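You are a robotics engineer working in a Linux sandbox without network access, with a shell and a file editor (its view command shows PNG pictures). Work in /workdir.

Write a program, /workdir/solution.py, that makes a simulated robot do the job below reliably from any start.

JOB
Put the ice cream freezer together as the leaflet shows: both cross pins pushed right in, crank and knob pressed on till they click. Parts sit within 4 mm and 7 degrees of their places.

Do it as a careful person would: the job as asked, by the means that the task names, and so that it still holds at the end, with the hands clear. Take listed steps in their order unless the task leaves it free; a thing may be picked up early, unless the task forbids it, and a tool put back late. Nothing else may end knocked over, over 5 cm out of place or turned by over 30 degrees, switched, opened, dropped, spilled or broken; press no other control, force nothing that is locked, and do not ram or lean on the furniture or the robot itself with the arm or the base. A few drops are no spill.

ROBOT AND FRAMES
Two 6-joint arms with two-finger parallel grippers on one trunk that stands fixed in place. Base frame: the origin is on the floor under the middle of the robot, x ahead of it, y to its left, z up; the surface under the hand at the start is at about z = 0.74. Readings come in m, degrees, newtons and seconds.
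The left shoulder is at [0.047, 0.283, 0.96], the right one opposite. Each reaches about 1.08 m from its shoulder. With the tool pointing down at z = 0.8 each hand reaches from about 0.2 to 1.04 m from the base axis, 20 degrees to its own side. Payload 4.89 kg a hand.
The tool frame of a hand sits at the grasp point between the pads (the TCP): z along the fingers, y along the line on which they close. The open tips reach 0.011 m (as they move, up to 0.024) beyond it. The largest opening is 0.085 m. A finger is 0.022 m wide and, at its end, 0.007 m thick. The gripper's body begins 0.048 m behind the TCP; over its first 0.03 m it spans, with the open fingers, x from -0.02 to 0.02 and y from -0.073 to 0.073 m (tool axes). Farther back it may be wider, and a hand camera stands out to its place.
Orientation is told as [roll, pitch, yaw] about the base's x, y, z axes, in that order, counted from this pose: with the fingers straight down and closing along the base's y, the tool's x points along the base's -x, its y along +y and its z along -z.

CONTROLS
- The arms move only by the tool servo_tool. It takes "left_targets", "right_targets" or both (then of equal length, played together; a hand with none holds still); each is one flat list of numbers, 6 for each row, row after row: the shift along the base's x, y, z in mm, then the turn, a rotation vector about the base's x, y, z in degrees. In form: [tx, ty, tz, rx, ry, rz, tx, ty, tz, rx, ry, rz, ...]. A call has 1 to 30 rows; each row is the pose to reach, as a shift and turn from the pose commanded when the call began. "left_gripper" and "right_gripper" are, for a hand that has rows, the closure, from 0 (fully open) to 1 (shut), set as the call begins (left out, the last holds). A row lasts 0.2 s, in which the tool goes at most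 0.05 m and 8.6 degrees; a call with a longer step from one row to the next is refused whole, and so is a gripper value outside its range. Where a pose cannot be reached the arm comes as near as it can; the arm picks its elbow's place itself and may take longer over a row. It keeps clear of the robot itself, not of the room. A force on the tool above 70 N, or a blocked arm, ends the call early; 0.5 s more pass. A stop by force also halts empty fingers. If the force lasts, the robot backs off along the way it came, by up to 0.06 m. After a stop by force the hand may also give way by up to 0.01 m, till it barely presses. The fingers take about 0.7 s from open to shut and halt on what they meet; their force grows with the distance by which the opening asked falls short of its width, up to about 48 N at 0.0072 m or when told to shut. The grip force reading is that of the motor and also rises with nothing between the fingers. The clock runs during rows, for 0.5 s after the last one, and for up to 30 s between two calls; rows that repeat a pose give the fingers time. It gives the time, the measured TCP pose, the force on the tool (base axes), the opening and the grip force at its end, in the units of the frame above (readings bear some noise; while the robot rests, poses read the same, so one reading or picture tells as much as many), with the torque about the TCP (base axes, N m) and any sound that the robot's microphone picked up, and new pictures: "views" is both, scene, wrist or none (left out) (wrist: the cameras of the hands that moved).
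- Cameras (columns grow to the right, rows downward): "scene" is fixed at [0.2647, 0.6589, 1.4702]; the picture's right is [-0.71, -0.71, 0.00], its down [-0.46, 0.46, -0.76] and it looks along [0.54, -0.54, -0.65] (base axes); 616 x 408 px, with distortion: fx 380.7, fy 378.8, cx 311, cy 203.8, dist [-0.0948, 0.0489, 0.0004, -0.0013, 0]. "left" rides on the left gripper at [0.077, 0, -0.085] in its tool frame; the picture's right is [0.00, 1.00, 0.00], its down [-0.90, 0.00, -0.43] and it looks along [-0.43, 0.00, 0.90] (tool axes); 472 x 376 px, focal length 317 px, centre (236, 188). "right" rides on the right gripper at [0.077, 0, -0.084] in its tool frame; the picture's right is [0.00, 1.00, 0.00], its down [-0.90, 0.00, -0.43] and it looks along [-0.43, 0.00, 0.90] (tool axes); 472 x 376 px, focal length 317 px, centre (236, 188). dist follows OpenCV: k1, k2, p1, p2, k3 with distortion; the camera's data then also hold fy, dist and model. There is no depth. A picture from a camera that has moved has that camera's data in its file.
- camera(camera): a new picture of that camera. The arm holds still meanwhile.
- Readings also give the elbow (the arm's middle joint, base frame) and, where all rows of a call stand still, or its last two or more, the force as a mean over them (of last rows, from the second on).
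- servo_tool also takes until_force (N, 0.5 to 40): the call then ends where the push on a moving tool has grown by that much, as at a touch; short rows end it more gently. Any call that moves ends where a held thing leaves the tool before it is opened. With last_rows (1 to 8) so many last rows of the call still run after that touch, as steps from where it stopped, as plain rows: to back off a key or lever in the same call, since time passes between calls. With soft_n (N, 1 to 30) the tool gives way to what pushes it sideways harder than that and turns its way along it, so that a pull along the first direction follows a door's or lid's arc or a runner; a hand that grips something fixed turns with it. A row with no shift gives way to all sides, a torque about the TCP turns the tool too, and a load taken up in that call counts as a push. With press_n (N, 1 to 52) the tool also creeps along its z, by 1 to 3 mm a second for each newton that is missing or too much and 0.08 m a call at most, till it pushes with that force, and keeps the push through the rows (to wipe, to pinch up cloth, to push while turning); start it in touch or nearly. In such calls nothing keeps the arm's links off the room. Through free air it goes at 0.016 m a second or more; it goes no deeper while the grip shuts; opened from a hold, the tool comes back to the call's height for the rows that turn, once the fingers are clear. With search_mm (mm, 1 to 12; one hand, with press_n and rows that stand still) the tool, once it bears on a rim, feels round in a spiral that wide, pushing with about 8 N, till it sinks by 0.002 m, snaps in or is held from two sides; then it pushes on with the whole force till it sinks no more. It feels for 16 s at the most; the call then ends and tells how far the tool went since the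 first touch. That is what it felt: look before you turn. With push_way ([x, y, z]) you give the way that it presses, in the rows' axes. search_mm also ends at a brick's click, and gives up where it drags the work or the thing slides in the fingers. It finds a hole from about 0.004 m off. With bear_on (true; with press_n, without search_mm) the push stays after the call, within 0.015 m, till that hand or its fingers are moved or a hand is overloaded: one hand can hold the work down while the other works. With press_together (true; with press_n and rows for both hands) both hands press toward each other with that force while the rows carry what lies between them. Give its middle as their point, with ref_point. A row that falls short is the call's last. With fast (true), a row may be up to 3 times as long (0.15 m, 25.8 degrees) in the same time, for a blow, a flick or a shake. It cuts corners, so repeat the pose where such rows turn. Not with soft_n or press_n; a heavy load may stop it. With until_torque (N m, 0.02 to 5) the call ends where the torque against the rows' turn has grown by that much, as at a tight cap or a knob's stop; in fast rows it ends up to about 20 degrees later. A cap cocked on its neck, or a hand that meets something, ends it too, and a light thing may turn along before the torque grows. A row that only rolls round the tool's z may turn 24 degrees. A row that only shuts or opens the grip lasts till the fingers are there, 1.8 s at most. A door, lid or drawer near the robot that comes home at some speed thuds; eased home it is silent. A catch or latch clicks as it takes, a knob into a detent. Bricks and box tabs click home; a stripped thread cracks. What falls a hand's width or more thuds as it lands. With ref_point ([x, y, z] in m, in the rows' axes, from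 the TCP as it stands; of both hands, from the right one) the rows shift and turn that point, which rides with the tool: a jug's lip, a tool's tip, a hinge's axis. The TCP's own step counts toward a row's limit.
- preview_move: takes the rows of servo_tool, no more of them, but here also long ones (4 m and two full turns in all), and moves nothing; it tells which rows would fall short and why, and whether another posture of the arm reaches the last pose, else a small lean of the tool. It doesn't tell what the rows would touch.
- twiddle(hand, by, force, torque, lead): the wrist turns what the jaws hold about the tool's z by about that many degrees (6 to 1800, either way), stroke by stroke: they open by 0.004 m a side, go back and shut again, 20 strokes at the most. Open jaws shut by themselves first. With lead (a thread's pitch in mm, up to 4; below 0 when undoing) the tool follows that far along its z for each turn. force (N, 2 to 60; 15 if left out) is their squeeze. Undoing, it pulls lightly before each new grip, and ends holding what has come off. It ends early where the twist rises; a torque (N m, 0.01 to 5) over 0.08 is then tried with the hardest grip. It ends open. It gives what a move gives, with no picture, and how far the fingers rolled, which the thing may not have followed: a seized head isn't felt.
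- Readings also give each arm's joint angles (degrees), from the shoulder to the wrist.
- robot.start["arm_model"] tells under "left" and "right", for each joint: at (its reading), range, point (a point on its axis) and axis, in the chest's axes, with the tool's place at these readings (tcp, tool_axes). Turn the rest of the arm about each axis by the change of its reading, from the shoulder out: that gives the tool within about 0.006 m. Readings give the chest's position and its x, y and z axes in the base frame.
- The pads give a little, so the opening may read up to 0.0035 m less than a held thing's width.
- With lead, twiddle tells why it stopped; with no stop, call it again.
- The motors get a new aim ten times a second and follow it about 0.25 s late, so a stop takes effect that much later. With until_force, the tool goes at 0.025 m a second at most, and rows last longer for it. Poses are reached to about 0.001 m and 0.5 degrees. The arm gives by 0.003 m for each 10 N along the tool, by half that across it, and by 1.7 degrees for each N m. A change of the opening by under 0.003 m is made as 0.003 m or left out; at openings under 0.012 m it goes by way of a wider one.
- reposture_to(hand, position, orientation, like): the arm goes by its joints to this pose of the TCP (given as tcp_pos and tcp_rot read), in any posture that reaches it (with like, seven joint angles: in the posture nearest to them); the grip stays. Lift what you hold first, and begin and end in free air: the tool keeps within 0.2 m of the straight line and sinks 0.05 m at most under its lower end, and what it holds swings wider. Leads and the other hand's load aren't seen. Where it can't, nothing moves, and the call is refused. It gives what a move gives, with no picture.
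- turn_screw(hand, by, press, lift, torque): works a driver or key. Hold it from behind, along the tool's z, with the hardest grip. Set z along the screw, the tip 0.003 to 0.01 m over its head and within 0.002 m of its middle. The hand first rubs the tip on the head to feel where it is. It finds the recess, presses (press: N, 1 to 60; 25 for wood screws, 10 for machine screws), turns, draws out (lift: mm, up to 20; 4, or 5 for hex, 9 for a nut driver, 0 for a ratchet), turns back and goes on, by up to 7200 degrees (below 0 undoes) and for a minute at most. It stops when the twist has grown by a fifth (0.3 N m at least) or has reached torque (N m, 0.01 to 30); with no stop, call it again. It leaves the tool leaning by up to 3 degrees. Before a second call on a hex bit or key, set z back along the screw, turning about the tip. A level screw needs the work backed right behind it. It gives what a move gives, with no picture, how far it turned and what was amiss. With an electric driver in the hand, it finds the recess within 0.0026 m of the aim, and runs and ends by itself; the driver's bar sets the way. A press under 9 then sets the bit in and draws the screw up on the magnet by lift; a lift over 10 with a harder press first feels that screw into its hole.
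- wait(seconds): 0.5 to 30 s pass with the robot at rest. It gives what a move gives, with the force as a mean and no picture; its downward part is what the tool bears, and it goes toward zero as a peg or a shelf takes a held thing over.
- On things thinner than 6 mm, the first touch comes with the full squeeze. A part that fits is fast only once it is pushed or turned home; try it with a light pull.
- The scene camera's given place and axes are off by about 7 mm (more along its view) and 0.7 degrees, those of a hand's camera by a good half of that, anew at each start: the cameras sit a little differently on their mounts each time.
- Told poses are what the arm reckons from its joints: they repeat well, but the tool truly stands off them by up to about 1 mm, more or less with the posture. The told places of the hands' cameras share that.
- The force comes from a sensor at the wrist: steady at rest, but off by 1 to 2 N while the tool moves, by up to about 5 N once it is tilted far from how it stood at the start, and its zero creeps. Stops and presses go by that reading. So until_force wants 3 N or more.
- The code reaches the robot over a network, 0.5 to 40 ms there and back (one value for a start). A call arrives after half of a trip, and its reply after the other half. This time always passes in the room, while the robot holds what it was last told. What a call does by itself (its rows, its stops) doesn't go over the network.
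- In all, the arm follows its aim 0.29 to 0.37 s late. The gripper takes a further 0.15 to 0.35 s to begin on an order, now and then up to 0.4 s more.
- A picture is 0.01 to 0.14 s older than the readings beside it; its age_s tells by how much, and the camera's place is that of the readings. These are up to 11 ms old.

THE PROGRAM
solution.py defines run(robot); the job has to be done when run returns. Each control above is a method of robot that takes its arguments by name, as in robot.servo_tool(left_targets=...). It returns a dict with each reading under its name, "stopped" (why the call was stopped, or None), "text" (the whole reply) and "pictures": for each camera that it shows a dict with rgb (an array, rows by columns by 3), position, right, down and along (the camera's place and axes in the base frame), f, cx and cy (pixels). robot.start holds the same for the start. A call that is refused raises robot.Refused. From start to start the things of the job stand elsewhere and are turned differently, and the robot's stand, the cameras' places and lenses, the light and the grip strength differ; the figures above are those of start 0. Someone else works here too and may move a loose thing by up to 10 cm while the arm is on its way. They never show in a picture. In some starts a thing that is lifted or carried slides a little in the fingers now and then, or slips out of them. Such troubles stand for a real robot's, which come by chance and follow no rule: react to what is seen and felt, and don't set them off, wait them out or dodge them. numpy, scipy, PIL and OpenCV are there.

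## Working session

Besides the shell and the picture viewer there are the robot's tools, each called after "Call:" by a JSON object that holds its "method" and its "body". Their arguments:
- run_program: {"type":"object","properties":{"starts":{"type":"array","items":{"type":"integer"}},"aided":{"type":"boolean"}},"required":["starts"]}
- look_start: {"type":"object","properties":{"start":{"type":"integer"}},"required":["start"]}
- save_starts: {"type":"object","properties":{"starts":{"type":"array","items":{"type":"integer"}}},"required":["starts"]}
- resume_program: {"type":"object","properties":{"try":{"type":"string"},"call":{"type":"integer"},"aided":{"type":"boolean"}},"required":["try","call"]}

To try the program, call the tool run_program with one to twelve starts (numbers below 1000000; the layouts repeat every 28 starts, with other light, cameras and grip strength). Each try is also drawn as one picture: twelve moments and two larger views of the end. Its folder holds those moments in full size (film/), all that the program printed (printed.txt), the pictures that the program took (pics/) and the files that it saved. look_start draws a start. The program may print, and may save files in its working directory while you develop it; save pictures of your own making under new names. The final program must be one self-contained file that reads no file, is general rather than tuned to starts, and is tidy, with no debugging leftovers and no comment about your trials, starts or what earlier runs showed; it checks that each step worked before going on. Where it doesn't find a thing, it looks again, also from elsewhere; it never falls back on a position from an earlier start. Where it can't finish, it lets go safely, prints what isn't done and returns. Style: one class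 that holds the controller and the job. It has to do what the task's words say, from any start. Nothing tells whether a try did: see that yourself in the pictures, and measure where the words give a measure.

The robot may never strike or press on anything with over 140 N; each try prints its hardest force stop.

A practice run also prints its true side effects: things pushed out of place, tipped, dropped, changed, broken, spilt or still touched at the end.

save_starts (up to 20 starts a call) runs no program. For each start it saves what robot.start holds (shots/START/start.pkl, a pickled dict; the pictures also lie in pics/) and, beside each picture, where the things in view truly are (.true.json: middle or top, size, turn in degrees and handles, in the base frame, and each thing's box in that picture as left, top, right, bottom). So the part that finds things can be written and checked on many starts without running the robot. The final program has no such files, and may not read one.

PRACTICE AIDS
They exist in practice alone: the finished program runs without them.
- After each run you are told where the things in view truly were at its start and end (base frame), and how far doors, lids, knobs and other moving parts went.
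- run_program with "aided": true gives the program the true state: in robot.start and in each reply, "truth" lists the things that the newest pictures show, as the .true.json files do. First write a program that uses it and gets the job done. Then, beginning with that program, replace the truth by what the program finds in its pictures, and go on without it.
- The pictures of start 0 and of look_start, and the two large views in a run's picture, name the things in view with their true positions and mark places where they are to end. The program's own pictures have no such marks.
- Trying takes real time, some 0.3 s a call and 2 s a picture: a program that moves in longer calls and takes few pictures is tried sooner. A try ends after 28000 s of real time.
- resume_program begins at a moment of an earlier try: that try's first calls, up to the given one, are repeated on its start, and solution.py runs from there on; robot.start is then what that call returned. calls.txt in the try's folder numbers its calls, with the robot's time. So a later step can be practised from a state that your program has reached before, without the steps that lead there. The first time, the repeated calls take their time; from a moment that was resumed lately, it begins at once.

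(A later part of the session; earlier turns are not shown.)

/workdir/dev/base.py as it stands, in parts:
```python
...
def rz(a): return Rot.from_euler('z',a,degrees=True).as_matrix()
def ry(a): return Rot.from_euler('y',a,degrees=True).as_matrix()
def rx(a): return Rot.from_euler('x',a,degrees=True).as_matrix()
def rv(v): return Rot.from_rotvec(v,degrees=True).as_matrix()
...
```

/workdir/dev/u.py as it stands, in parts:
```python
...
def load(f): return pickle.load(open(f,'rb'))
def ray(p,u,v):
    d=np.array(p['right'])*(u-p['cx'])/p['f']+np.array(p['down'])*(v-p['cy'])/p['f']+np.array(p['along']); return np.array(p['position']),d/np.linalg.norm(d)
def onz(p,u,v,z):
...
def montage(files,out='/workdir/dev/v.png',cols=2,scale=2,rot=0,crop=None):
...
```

View /workdir/dev/v.png

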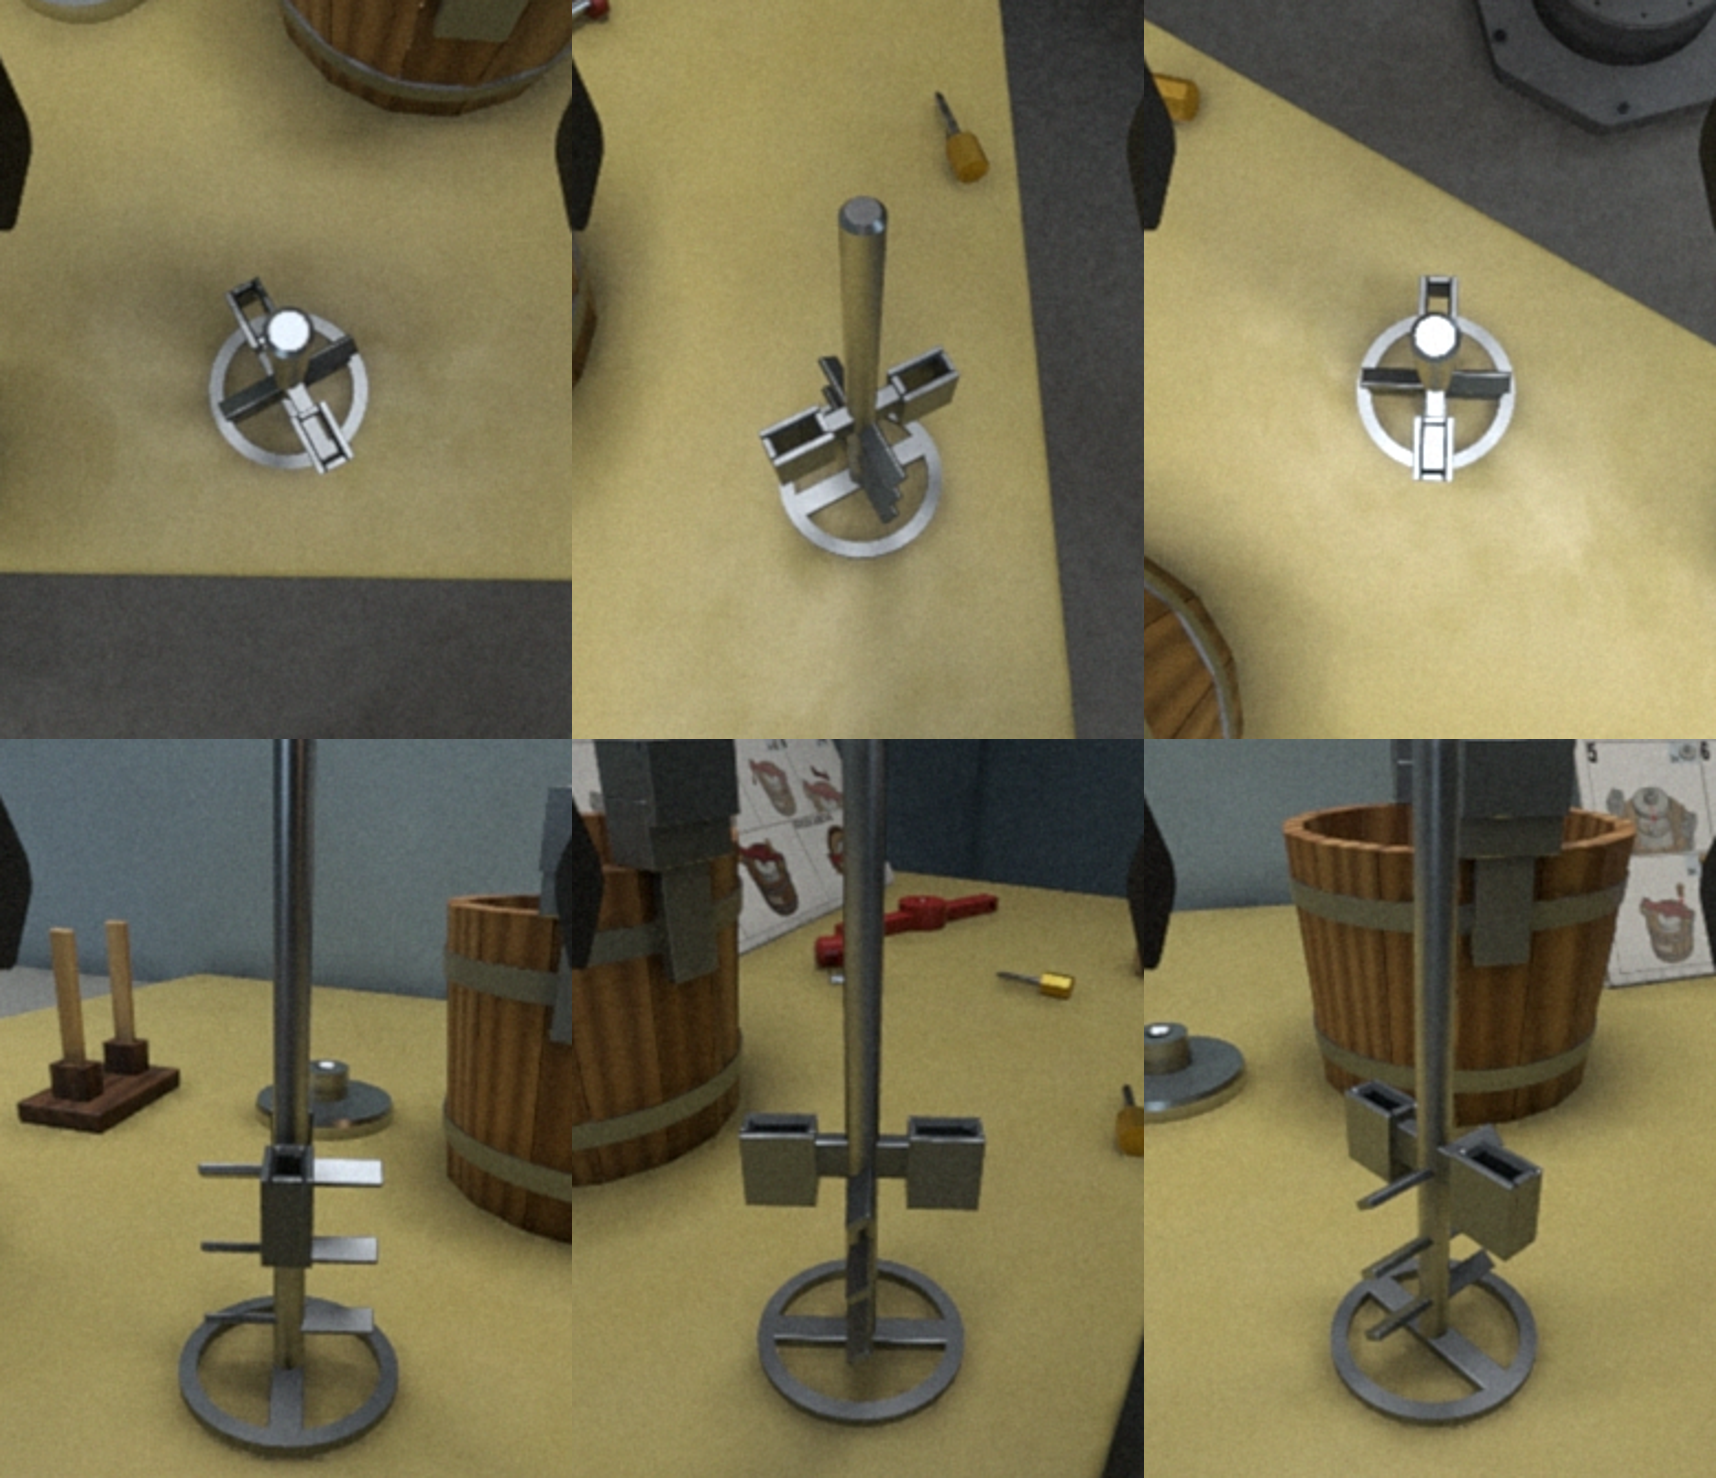

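View /workdir/dev/v2.png

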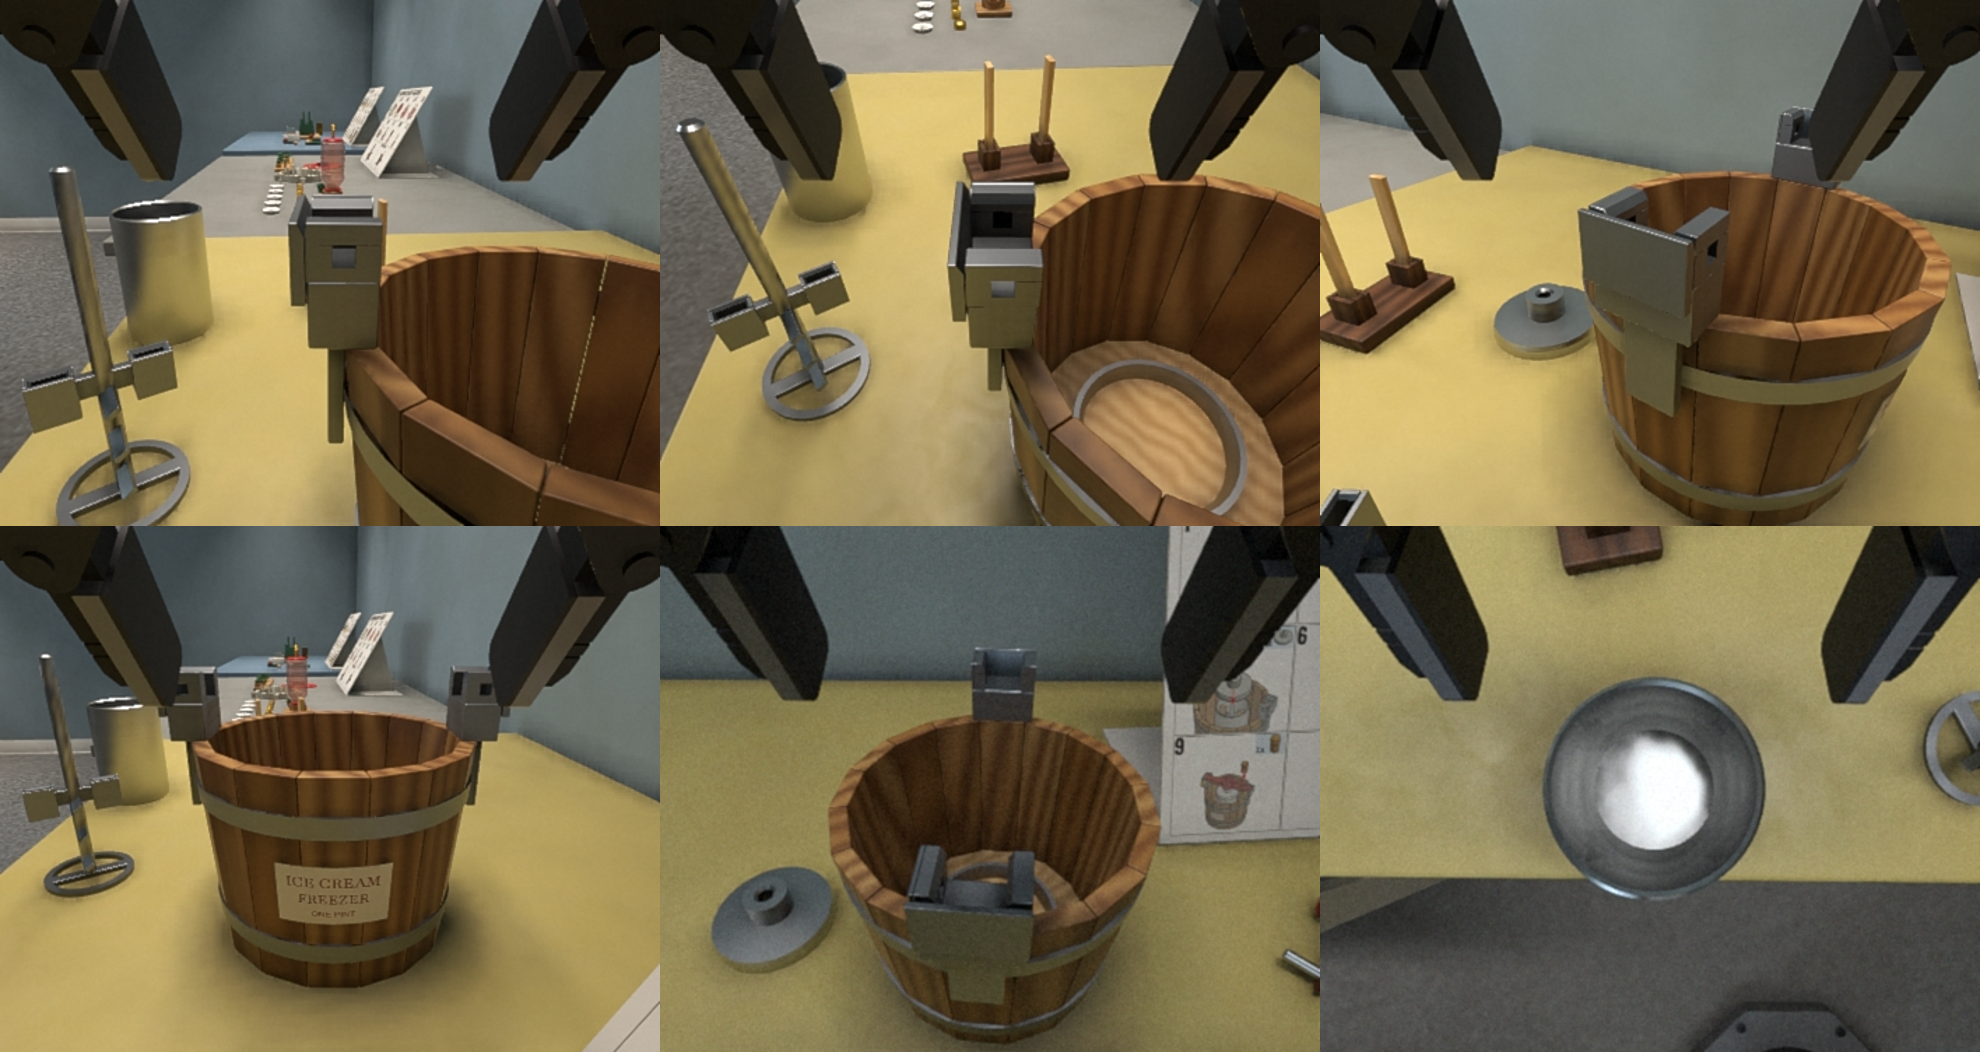

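```bash
cd /workdir/dev; python3 -c "
from u import *
D='../runs/007_start3/'
montage([D+f'{n}.png' for n in ['paddle_0_25','paddle_-90_25','paddle_-90_55','paddle_10_70','lid_0_30','lid_-60_65','crank_50_60','crank_60_25','crank_-150_0','knob_60_25','knob_-150_0','knob_0_20']],'v.png',4,2,180,(116,78,356,298))
"
```

```text
(no output)
```

View /workdir/dev/v.png

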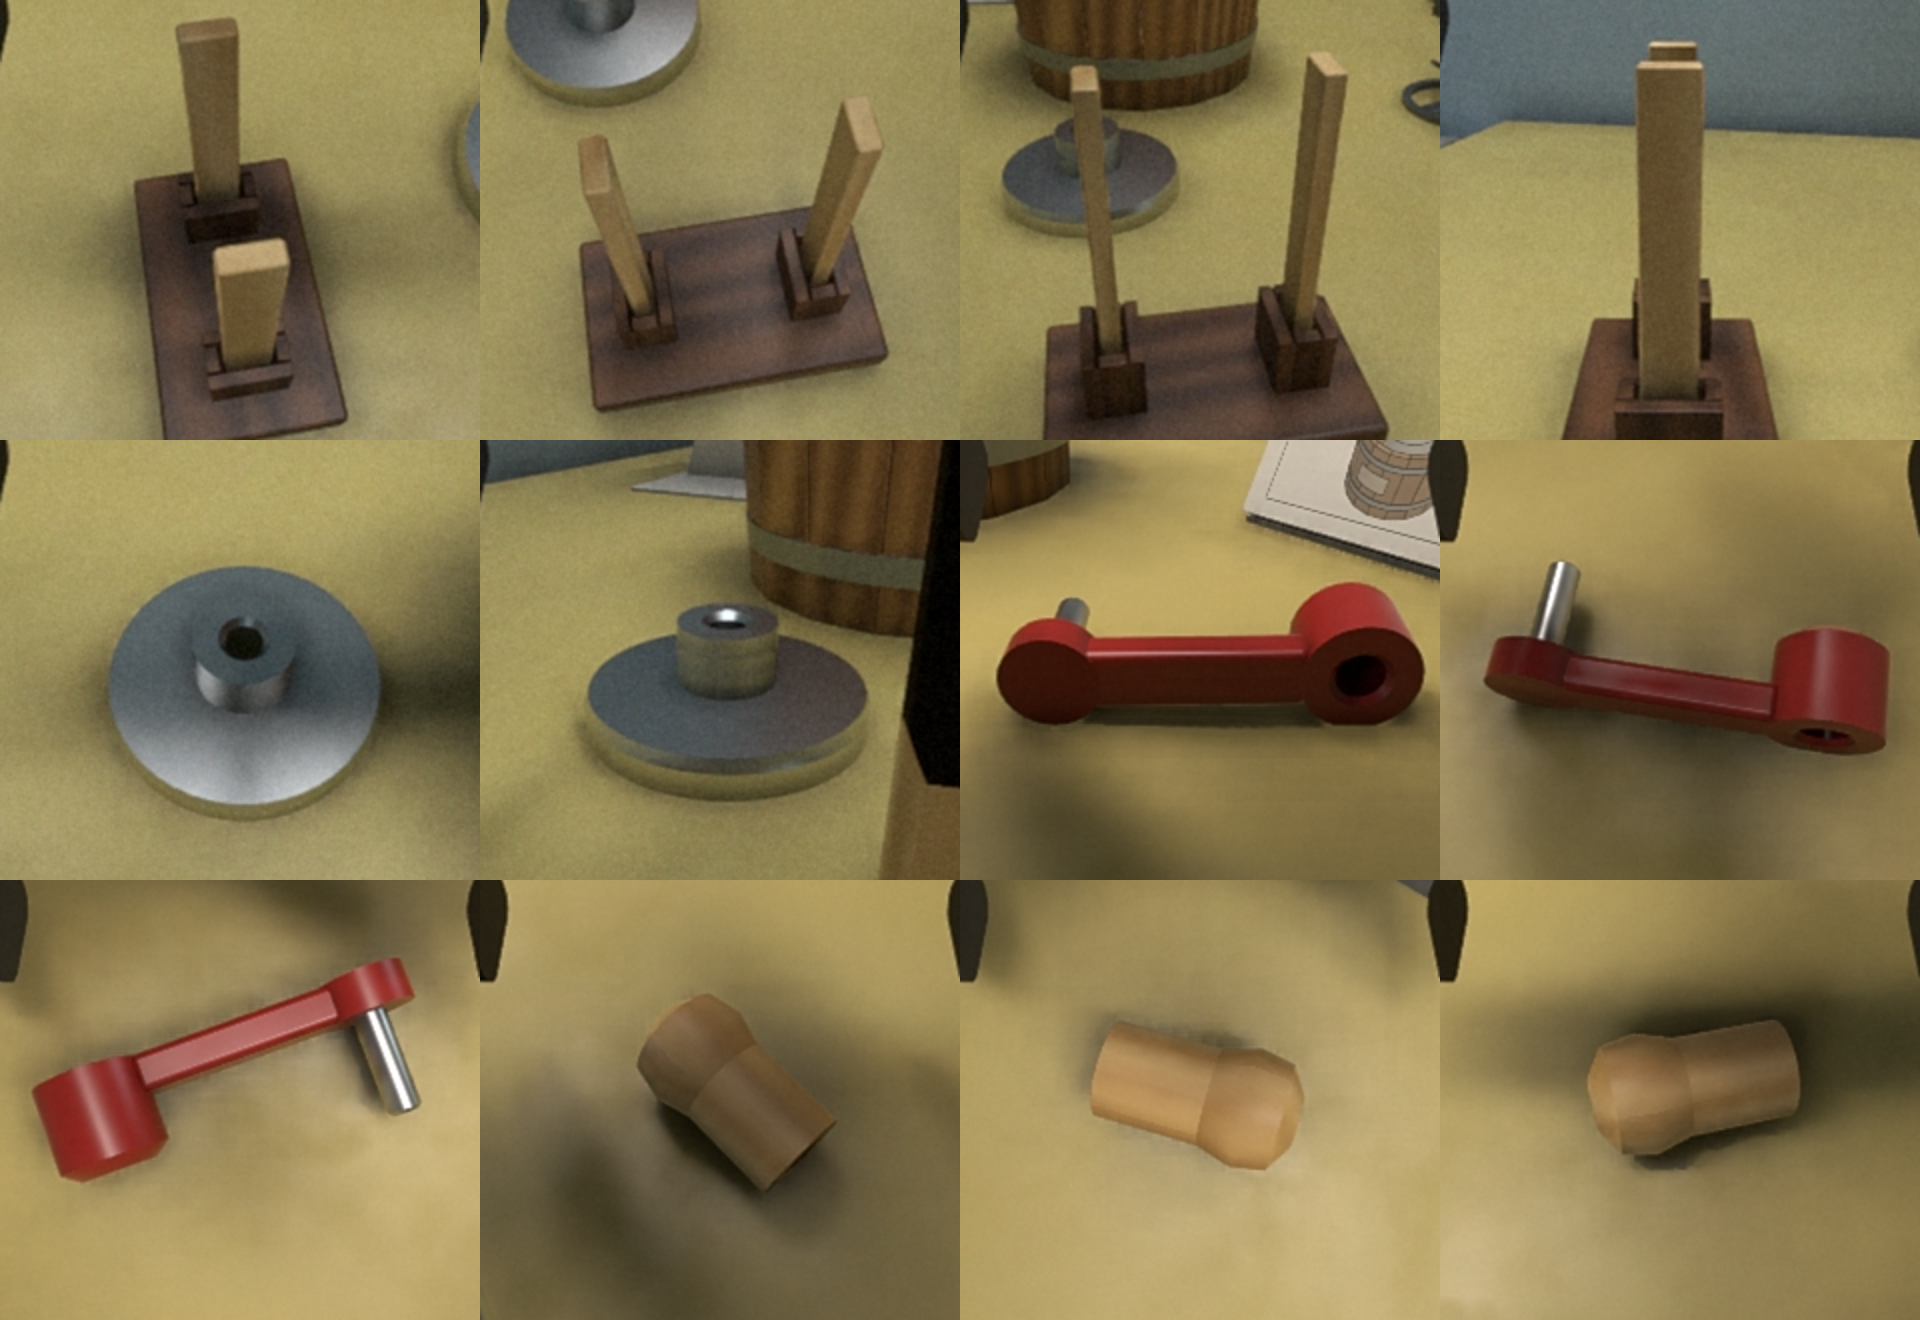

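```bash
cd /workdir/dev; cat > geo.py <<'E'
from u import *
import glob
def lathe(profile,n=32,at=(0,0,0),R=np.eye(3),phase=0):
    a=(np.arange(n)+phase)*2*np.pi/n
    V=np.array([[r*np.cos(t),r*np.sin(t),z] for r,z in profile for t in a])
    F=[(i*n+j,i*n+(j+1)%n,(i+1)*n+(j+1)%n,(i+1)*n+j) for i in range(len(profile)-1) for j in range(n)]
    return V@R.T+at,F
def box(x,y,z,R=np.eye(3),at=(0,0,0)):
    V=np.array([[a,b,c] for a in sorted(x) for b in sorted(y) for c in sorted(z)],float)
    return V@R.T+at,[(0,1,3,2),(4,6,7,5),(0,4,5,1),(2,3,7,6),(0,2,6,4),(1,5,7,3)]
def turned(parts): return parts+[(V*[-1,-1,1],F) for V,F in parts]
def tubeb(x,y,z,xi,yi):
    return [box((x[0],xi[0]),y,z),box((xi[1],x[1]),y,z),box(xi,(y[0],yi[0]),z),box(xi,(yi[1],y[1]),z)]
class Mesh:
    def __init__(s,parts,step=2.0,like=None):
        V=[];F=[];k=0
        for v,f in parts: V.append(v);F+=[[i+k for i in q] for q in f];k+=len(v)
        s.V=V=np.vstack(V)/1000; s.F=F=np.array(F)
        if like is not None:
            s.P=V[like.A]*(1-like.t[:,None])+V[like.B]*like.t[:,None]; return
        N=np.cross(V[F[:,2]]-V[F[:,0]],V[F[:,3]]-V[F[:,1]]); s.N=N=N/(np.linalg.norm(N,axis=1)[:,None]+1e-15)
        E={}
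        for i,q in enumerate(F):
            for a,b in zip(q,np.roll(q,-1)):
                if np.linalg.norm(V[a]-V[b])>1e-6: E.setdefault(tuple(sorted(map(tuple,np.round(V[[a,b]],6)))),[a,b]).append(i)
        A=[];Bb=[];t=[];fa=[];fb=[]
        for e in E.values():
            if len(e)!=4: continue
            n=max(1,int(np.linalg.norm(V[e[0]]-V[e[1]])*1000/step))
            for j in range(n): A.append(e[0]);Bb.append(e[1]);t.append((j+.5)/n);fa.append(e[2]);fb.append(e[3])
        s.A,s.B,s.t,s.fa,s.fb=map(np.array,(A,Bb,t,fa,fb))
        s.P=V[s.A]*(1-s.t[:,None])+V[s.B]*s.t[:,None]; D=V[s.B]-V[s.A]; s.D=D/np.linalg.norm(D,axis=1)[:,None]
        s.sharp=(N[s.fa]*N[s.fb]).sum(1)<0.85
    def hidden(s,eye,P):
        Q=s.V[s.F]-eye; d=(Q[:,0]*s.N).sum(1); f=d<0; Q=Q[f]; r=P-eye
        m=(r@s.N[f].T)*(1-0.0006/np.linalg.norm(r,axis=1))[:,None]<d[f]
        for k in range(4): m&=r@np.cross(Q[:,k],Q[:,(k+1)%4]).T<=1e-14
        return m.any(1)
    def visible(s,eye):
        r=s.P-eye; a=(r*s.N[s.fa]).sum(1)<0; b=(r*s.N[s.fb]).sum(1)<0
        i=np.nonzero((a!=b)|(s.sharp&a))[0]
        return i[~s.hidden(eye,s.P[i])]
def campose(d,cal):
    p=d['pic']; Rc=np.stack([p['right'],p['down'],p['along']],1)
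    return np.array(p['position'])+Rc@cal[:3]/1000, Rc@rv(cal[3:])
def project(d,cal,X):
    o,Rc=campose(d,cal); Y=(X-o)@Rc; p=d['pic']
    return Y[:,:2]/Y[:,2:]*p['f']+[p['cx'],p['cy']]
def fingermask(uv):
    u=np.abs(uv[:,0]-236); v=uv[:,1]
    return ((v>240)&(u>100))|(u>232)|(v<4)|(v>371)
def edges(d,uv,nrm,rng,sig):
    if 'img' not in d: d['img']=cv2.GaussianBlur(np.sqrt(d['pic']['rgb'].astype(np.float32)+8),(0,0),0.6)
    k=np.arange(-rng-1,rng+1.01,0.5); tan=nrm[:,::-1]*[1,-1]; S=0
    for w in (-1.2,0,1.2):
        q=(uv[:,None]+nrm[:,None]*k[None,:,None]+tan[:,None]*w+OFF).astype(np.float32)
        S=S+cv2.remap(d['img'],q[...,0],q[...,1],cv2.INTER_LINEAR,borderMode=cv2.BORDER_REPLICATE)/3
    g=np.linalg.norm(S[:,2:]-S[:,:-2],axis=2); k=k[1:-1]
    pk=(g[:,1:-1]>=g[:,2:])&(g[:,1:-1]>g[:,:-2]); sc=pk*np.minimum(g[:,1:-1],1.0)*np.exp(-k[1:-1]**2/2/sig**2)
    j=sc.argmax(1)+1; i=np.arange(len(uv)); a,b,c=g[i,j-1],g[i,j],g[i,j+1]
    off=k[j]+0.25*(a-c)/np.minimum(a-2*b+c,-1e-6)
    return np.where(sc.max(1)>0,off,0),np.clip((b-0.12)/0.4,0,1)*(sc.max(1)>0)
OFF=-0.5
def overlay(d,cal,items,scale=3,crop=None):
    im=cv2.resize(np.asarray(d['pic']['rgb']),None,fx=scale,fy=scale,interpolation=cv2.INTER_CUBIC); U=[]
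    for m,R,p in items:
        o,_=campose(d,cal); i=m.visible((o-p)@R); uv=project(d,cal,m.P[i]@R.T+p); U.append(uv)
        for u,v in uv:
            if abs(u)<2000 and abs(v)<2000: cv2.circle(im,(int((u*scale-.5)*16),int((v*scale-.5)*16)),12,(0,255,255),-1,cv2.LINE_AA,4)
    if crop:
        U=np.vstack(U); c=np.clip((U.min(0)+U.max(0))/2,np.array(crop)/2,np.array([472,376])-np.array(crop)/2); x,y=((c-np.array(crop)/2)*scale).astype(int)
        im=im[y:y+crop[1]*scale,x:x+crop[0]*scale]
    return im[::-1,::-1].copy()
E
cat > models.py <<'E'
from geo import *
M={}
def model(**k):
    def f(fn): M[fn.__name__]=(fn,k); return fn
    return f
@model(ro=88.,rb=73.,h=136.,t=9.,fl=12.,ri=41.,rr=45.,rh=24.,x0=80.,x1=100.,x2=104.,yo=20.,yi=11.5,zf=156.,zt=176.,ze=150.,hx=90.,hz=164.,hs=3.3,z0=136.)
def tub(ro,rb,h,t,fl,ri,rr,rh,x0,x1,x2,yo,yi,zf,zt,ze,hx,hz,hs,z0):
    lug=[box((x0,x1),(-yo,yo),(z0,zf)),box((x0,x1),(yi,yo),(zf,zt)),box((x0,x1),(-yo,-yi),(zf,zt)),box((x1,x2),(-yo,yo),(ze,zt))]
    lug+=[box((hx-hs,hx+hs),(-yo-.1,yo+.1),(hz-hs,hz+hs))]
    return [lathe([(0,0),(rb,0),(ro,h),(ro-t,h),(rb+(ro-rb)*fl/h-t,fl),(0,fl)],16,phase=PH),lathe([(rr,fl),(rr,rh),(ri,rh),(ri,fl)])]+turned(lug)
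PH=0.5
@model(r=39.,ri=37.,h=116.,fl=2.)
def can(r,ri,h,fl): return [lathe([(0,0),(r,0),(r,h),(ri,h),(ri,fl),(0,fl)],48)]
@model(r=34.,ri=28.,t=4.,b=5.,s=4.5,h=182.,st=3.3,hc=180.,x0=13.,x1=33.,y=6.,z0=54.,z1=78.,xi0=15.,xi1=31.,yi=4.,ab=2.5,a0=62.,a1=74.)
def dasher(r,ri,t,b,s,h,st,hc,x0,x1,y,z0,z1,xi0,xi1,yi,ab,a0,a1):
    sock=tubeb((x0,x1),(-y,y),(z0,z1),(xi0,xi1),(-yi,yi))
    return [lathe([(ri,0),(r,0),(r,t),(ri,t),(ri,0)]),box((-ri,ri),(-b,b),(0,t)),lathe([(s,t),(s,hc),(st,h),(0,h)],24),box((-x0,x0),(-ab,ab),(a0,a1))]+turned(sock)
@model(r=42.5,t=14.,s=14.,h=32.,b=5.5,bc=6.8)
def lid(r,t,s,h,b,bc): return [lathe([(0,0),(r,0),(r,t),(s,t),(s,h),(bc,h),(b,h-1.5),(b,t)],48)]
@model(l=99.,w=11.,t=15.,r=23.,h=24.,b=5.5,bc=7.,hx=90.,hz=7.5,hs=3.3)
def frame(l,w,t,r,h,b,bc,hx,hz,hs): return [lathe([(0,0),(r,0),(r,h),(bc,h),(b,h-1.5),(b,1)])]+turned([box((20,l),(-w,w),(0,t)),box((hx-hs,hx+hs),(-w-.1,w+.1),(hz-hs,hz+hs))])
@model(r=9.2,l=20.,s=2.5,sl=33.,tl=38.,tr=0.8)
def pin(r,l,s,sl,tl,tr): return [lathe([(0,-l),(r,-l),(r,0),(0,0)],8,R=ry(90),phase=.5),lathe([(s,0),(s,sl),(tr,tl),(0,tl)],16,R=ry(90))]
@model(r=13.,h=24.,b=5.,bc=6.5,w=7.,t=8.,L=66.,re=11.,te=9.,s=3.3,ph=33.)
def crank(r,h,b,bc,w,t,L,re,te,s,ph): return [lathe([(b,15),(b,1.5),(bc,0),(r,0),(r,h),(0,h)]),box((10,L-8),(-w,w),(0.1,t)),lathe([(0,0),(re,0),(re,te),(s,te),(s,ph),(0,ph)],24,at=(L,0,0))]
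@model(r=11.,z1=24.,r2=14.,z2=35.,r3=12.,z3=42.,r4=7.,h=45.,b=3.8,bc=5.)
def knob(r,z1,r2,z2,r3,z3,r4,h,b,bc): return [lathe([(b,15),(b,1.5),(bc,0),(r,0),(r,z1),(r2,z2),(r3,z3),(r4,h),(0,h)],24)]
@model(x=30.,y=50.,t=14.,d=28.,sx=12.,sy=8.,sz=36.,px=7.,py=3.,pz=114.)
def holder(x,y,t,d,sx,sy,sz,px,py,pz): return [box((-x,x),(-y,y),(0,t))]+turned([box((-sx,sx),(d-sy,d+sy),(t,sz)),box((-px,px),(d-py,d+py),(t,pz))])
def build(n,P=None,**k): return Mesh(M[n][0](**(P or M[n][1])),**k)
E
cat > ov1.py <<'E'
from models import *
D='../runs/007_start3/'; T=load(D+'T.pkl')
def P(n): return rz(T[n]['yaw']),np.array([*T[n]['centre'][:2],0.74])
cal=np.zeros(6)
ims=[]
for f,n in [('lug_86_70','tub'),('lug_86_45','tub'),('tubr_86_70','tub'),('tub_0_50','tub'),('dasherlow_-60_60','dasher'),('frame_0_50','frame')]:
    ims.append(overlay(load(D+f+'.pkl'),cal,[(build(n),*P(n))],2,(330,330)))
montage(ims,cols=3,scale=1)
E
python3 ov1.py
```

```text
(no output)
```

View /workdir/dev/v.png

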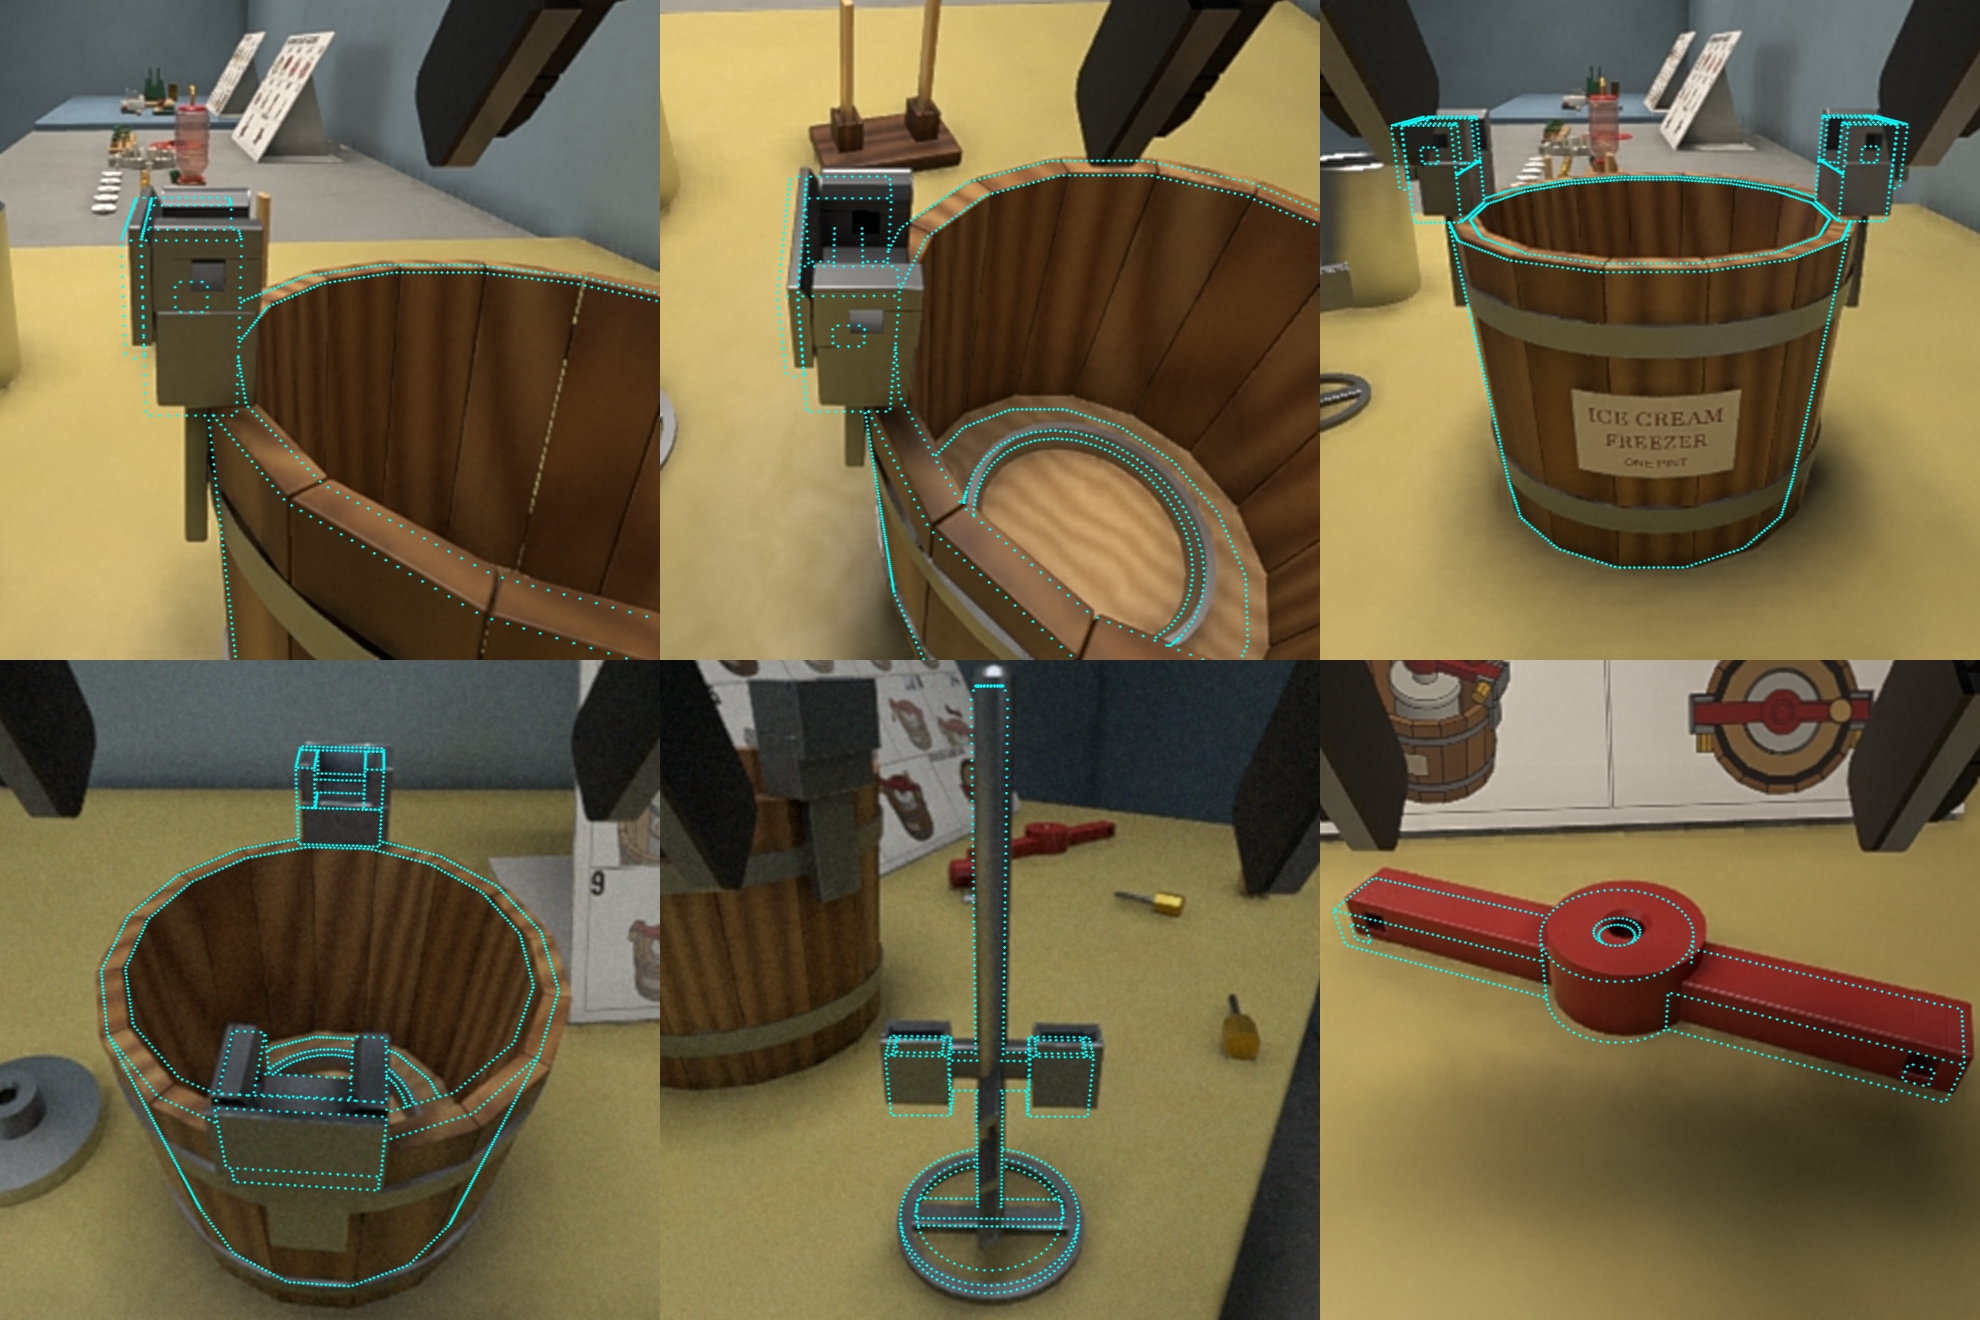

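```bash
cd /workdir/dev; python3 - <<'E'
import re
s=open('models.py').read()
s=s.replace("rb=73.,","rb=78.,").replace("hz=164.,hs=3.3,z0=136.)","hz=165.5,hs=3.5,z0=136.,b0=17.,b1=29.,b2=103.,b3=117.,bt=0.8,sx=91.,sy=10.,sz=102.)").replace("hx,hz,hs,z0):","hx,hz,hs,z0,b0,b1,b2,b3,bt,sx,sy,sz):")
s=s.replace("    lug+=[box((hx-hs,hx+hs),(-yo-.1,yo+.1),(hz-hs,hz+hs))]\n","    lug+=[box((hx-hs,hx+hs),(y-.05,y+.05),(hz-hs,hz+hs)) for y in (-yo,yo)]+[box((sx-4,sx),(-sy,sy),(sz,z0))]\n    w=lambda z:rb+(ro-rb)*z/h\n    hoops=[lathe([(w(a),a),(w(a)+bt,a),(w(b)+bt,b),(w(b),b)],16,phase=PH) for a,b in ((b0,b1),(b2,b3))]\n").replace("(ri,rh),(ri,fl)])]+turned(lug)","(ri,rh),(ri,fl)])]+hoops+turned(lug)")
s=s.replace("z0=54.,z1=78.","z0=57.,z1=81.").replace("a0=62.,a1=74.","a0=65.,a1=77.").replace("x0=13.,x1=33.,y=6.","x0=13.,x1=34.,y=6.5")
open('models.py','w').write(s)
E
cat > joint.py <<'E'
from models import *
import sys,os
T=load('../runs/007_start3/T.pkl')
def P(n,z=0.74): return rz(T[n]['yaw']),np.array([*T[n]['centre'][:2],z])
obj={n:[n,*P(n)] for n in ('tub','can','dasher','lid','frame')}
obj['holder']=['holder',rz(T['paddle']['yaw']),np.array([0.8845,0.329,0.74])]
for n in ('pin','pin2'):
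    R=rz(T[n]['yaw']+90); obj[n]=['pin',R,np.array([*T[n]['centre'][:2],0.7485])-R[:,0]*0.009]
R=rz(140)@ry(1.7)@rx(-88); obj['crank']=['crank',R,np.array(T['crank']['centre'])-R@[0.032,0,0.0165]]
if len(sys.argv)>1:
    R=rz(140)@ry(1.7)@rx(88); obj['crank']=['crank',R,np.array(T['crank']['centre'])-R@[0.032,0,0.0165]]
R=rz(float(os.environ.get('KY',-103)))@ry(84); obj['knob']=['knob',R,np.array(T['knob']['centre'])-R@[0,0,0.0225]]
views=[]
for D in ('../runs/006_start3/','../runs/007_start3/'):
    for f in sorted(glob.glob(D+'*_*_*.pkl')):
        d=load(f); d['name']=f[8:11]+os.path.basename(f)[:-4]
        d['hand']=d.get('hand') or ('right' if re.match('pin|crank|knob|frame',os.path.basename(f)) else 'left') if (re:=__import__('re')) else 0
        views.append(d)
cal={'left':np.zeros(6),'right':np.zeros(6)}
dims={n:dict(M[n][1]) for n in M}
FIX={'tub':['zt','x2'],'can':['r','h'],'dasher':['r','h'],'lid':['r','h'],'frame':['l','h'],'holder':['pz','y'],'knob':['h'],'crank':['ph'],'pin':[]}
def run(sched):
  for rng,sig,fitd in sched:
    ms={n:build(n,dims[n]) for n in M}
    idx={};k=12
    for o in obj: idx[o]=k;k+=6
    didx={}
    for n in M:
        for q in dims[n]:
            if fitd and q not in FIX[n]: didx[n,q]=k;k+=1
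    dP={(n,q):(build(n,{**dims[n],q:dims[n][q]+0.1},like=ms[n]).P-ms[n].P)/0.1 for n,q in didx}
    H=np.zeros((k,k));g=np.zeros(k);st={}
    for d in views:
        c=cal[d['hand']]; eye,Rc=campose(d,c); f=d['pic']['f']
        for o,(n,R,p) in obj.items():
            m=ms[n]; Y=(p-eye)@Rc
            if Y[2]<0.05 or np.linalg.norm(Y)>0.42 or abs(Y[0]/Y[2])>1.3 or abs(Y[1]/Y[2])>1.3: continue
            i=m.visible((eye-p)@R); X=m.P[i]@R.T+p; uv=project(d,c,X); keep=~fingermask(uv)&((X-eye)@Rc[:,2]>0.05)
            for o2,(n2,R2,p2) in obj.items():
                if o2!=o and n2 in('tub','can','dasher','holder') and keep.any(): keep[keep]=~ms[n2].hidden((eye-p2)@R2,(X[keep]-p2)@R2)
            i=i[keep];X=X[keep];uv=uv[keep]
            if len(i)<10: continue
            t=project(d,c,X+m.D[i]@R.T*1e-4)-uv; L=np.linalg.norm(t,axis=1); nrm=t[:,::-1]*[1,-1]/L[:,None]
            off,w=edges(d,uv,nrm,rng,sig); w=w/(1+(off/(sig*0.6))**2)*np.minimum(1,L/1e-4*0.002/3)
            Y=(X-eye)@Rc; gc=f*np.c_[nrm/Y[:,2:],-(nrm*Y[:,:2]).sum(1)/Y[:,2]**2]; gw=gc@Rc.T
            cols=list(range(0,6) if d['hand']=='left' else range(6,12))+list(range(idx[o],idx[o]+6))
            J=[-gc/1000,-np.cross(Y,gc)*np.pi/180,gw/1000,np.cross(X-p,gw)*np.pi/180]
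            for (n2,q),kk in didx.items():
                if n2==n: cols.append(kk); J.append(((dP[n,q][i]@R.T)*gw).sum(1)[:,None])
            J=np.hstack(J); H[np.ix_(cols,cols)]+=J.T@(J*w[:,None]); g[cols]+=J.T@(w*off)
            st.setdefault(o,[]).append([w.sum(),(w*off**2).sum(),len(w)])
    pr=np.ones(k)*(3 if fitd else 0.3)
    for o in obj:
        if o not in('crank','knob'): pr[idx[o]+2:idx[o]+5]=1e8
        if o in('can','lid'): pr[idx[o]+5]=1e8
    x=np.linalg.solve(H+np.diag(pr),g)
    cal['left']+=x[:6];cal['right']+=x[6:12]
    for o in obj: obj[o][2]=obj[o][2]+x[idx[o]:idx[o]+3]/1000; obj[o][1]=rv(x[idx[o]+3:idx[o]+6])@obj[o][1]
    for (n,q),kk in didx.items(): dims[n][q]+=x[kk]
  print(cal,{o:(round(np.sum(v,0)[0]/np.sum(v,0)[2],2),round((np.sum(v,0)[1]/np.sum(v,0)[0])**.5,2)) for o,v in st.items()})
if __name__=='__main__':
    run([(10,6,0)]*4+[(6,3,0)]*3); run([(6,3,1)]*4+[(4,1.8,1)]*5+[(3,1.2,1)]*5)
    for n in dims: print(n,{q:round(float(v),1) for q,v in dims[n].items()})
    for o in obj: print(o,obj[o][2],Rot.from_matrix(obj[o][1]).as_euler('xyz',degrees=True))
    pickle.dump((cal,obj,dims),open('joint.pkl','wb'))
E
time python3 joint.py 2>&1 | sed 's/np.float64//g'
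cat > ov1.py <<'E'
from joint import *
cal,obj,dims=load('joint.pkl')
V={d['name']:d for d in views}
def ov(f,o,s,c): return overlay(V[f],cal[V[f]['hand']],[(build(obj[o][0],dims[obj[o][0]]),*obj[o][1:])],s,c)
if __name__=='__main__':
  montage([ov(f,o,3,(160,160)) for f,o in [('007crank_50_60','crank'),('007crank_-150_0','crank'),('007knob_-150_0','knob'),('006pin_0_0','pin'),('007lid_-60_65','lid'),('007paddle_-90_25','holder'),('007dasher_-90_25','dasher'),('007frame_0_50','frame')]],cols=4,scale=1)
E
python3 ov1.py
```

```text
{'left': array([ 0.1801, -0.4301,  7.696 , -0.1224,  0.4098, -0.5261]), 'right': array([ 0.8972, -0.6215,  0.521 ,  0.3564,  0.265 , -0.3863])} {'can': ((0.51), (0.95)), 'frame': ((0.63), (0.93)), 'pin2': ((0.7), (0.85)), 'crank': ((0.2), (1.84)), 'knob': ((0.29), (1.67)), 'tub': ((0.42), (1.36)), 'pin': ((0.58), (0.83)), 'dasher': ((0.49), (0.96)), 'lid': ((0.54), (0.99)), 'holder': ((0.54), (0.98))}
{'left': array([ 0.0032, -0.5195,  8.3494, -0.1532,  0.4694, -0.5915]), 'right': array([ 1.0545, -0.8146,  0.4122,  0.2947,  0.242 , -0.2965])} {'can': ((0.47), (0.43)), 'frame': ((0.51), (0.55)), 'pin2': ((0.52), (0.55)), 'crank': ((0.16), (0.75)), 'knob': ((0.18), (0.82)), 'tub': ((0.41), (0.55)), 'pin': ((0.49), (0.48)), 'dasher': ((0.42), (0.51)), 'lid': ((0.41), (0.59)), 'holder': ((0.46), (0.52))}
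tub {'ro': 89.1, 'rb': 77.7, 'h': 135.2, 't': 10.0, 'fl': 15.0, 'ri': 43.1, 'rr': 43.1, 'rh': 25.4, 'x0': 77.1, 'x1': 99.3, 'x2': 104.0, 'yo': 20.5, 'yi': 13.2, 'zf': 157.0, 'zt': 176.0, 'ze': 150.2, 'hx': 88.3, 'hz': 166.2, 'hs': 3.4, 'z0': 136.1, 'b0': 20.6, 'b1': 34.6, 'b2': 101.6, 'b3': 114.7, 'bt': 0.6, 'sx': 92.3, 'sy': 12.1, 'sz': 101.8}
can {'r': 39.0, 'ri': 35.9, 'h': 116.0, 'fl': 4.6}
dasher {'r': 34.0, 'ri': 28.9, 't': 4.5, 'b': 4.9, 's': 4.9, 'h': 182.0, 'st': 3.6, 'hc': 177.2, 'x0': 13.0, 'x1': 33.4, 'y': 6.3, 'z0': 60.4, 'z1': 83.3, 'xi0': 13.2, 'xi1': 33.0, 'yi': 4.3, 'ab': 3.0, 'a0': 68.6, 'a1': 79.4}
lid {'r': 42.5, 't': 12.5, 's': 14.8, 'h': 32.0, 'b': 5.1, 'bc': 7.2}
frame {'l': 99.0, 'w': 10.7, 't': 15.4, 'r': 23.9, 'h': 24.0, 'b': 5.2, 'bc': 7.4, 'hx': 88.0, 'hz': 8.0, 'hs': 3.8}
pin {'r': 9.0, 'l': 19.9, 's': 2.7, 'sl': 34.6, 'tl': 37.9, 'tr': 0.8}
crank {'r': 12.6, 'h': 23.4, 'b': 4.9, 'bc': 7.0, 'w': 3.6, 't': 7.7, 'L': 67.5, 're': 9.3, 'te': 7.0, 's': 3.7, 'ph': 33.0}
knob {'r': 10.9, 'z1': 23.7, 'r2': 14.1, 'z2': 31.9, 'r3': 12.2, 'z3': 42.6, 'r4': 7.6, 'h': 45.0, 'b': 3.5, 'bc': 4.0}
holder {'x': 29.1, 'y': 50.0, 't': 13.6, 'd': 28.1, 'sx': 12.6, 'sy': 8.5, 'sz': 35.4, 'px': 6.7, 'py': 2.7, 'pz': 114.0}
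tub [0.9314 0.0336 0.74  ] [ 0.     -0.0001 -4.1268]
can [0.7012 0.2955 0.74  ] [ 0. -0. 78.]
dasher [0.7274 0.0988 0.74  ] [ 0.      0.     28.6532]
lid [0.9408 0.1977 0.74  ] [ -0.   0. -74.]
frame [ 0.938  -0.3801  0.74  ] [-0.     -0.     68.6433]
holder [0.8844 0.3295 0.74  ] [  0.      -0.     -79.2467]
pin [ 0.6771 -0.0824  0.7485] [ -0.       0.     -72.5287]
pin2 [ 0.7764 -0.2547  0.7485] [-0.     -0.     -2.9228]
crank [ 0.9597 -0.2112  0.7538] [-92.8307   6.1514 139.3597]
knob [ 0.7234 -0.3278  0.744 ] [ -10.8022   74.2959 -116.065 ]
real	0m19.973s
user	0m36.455s
sys	0m0.491s
```

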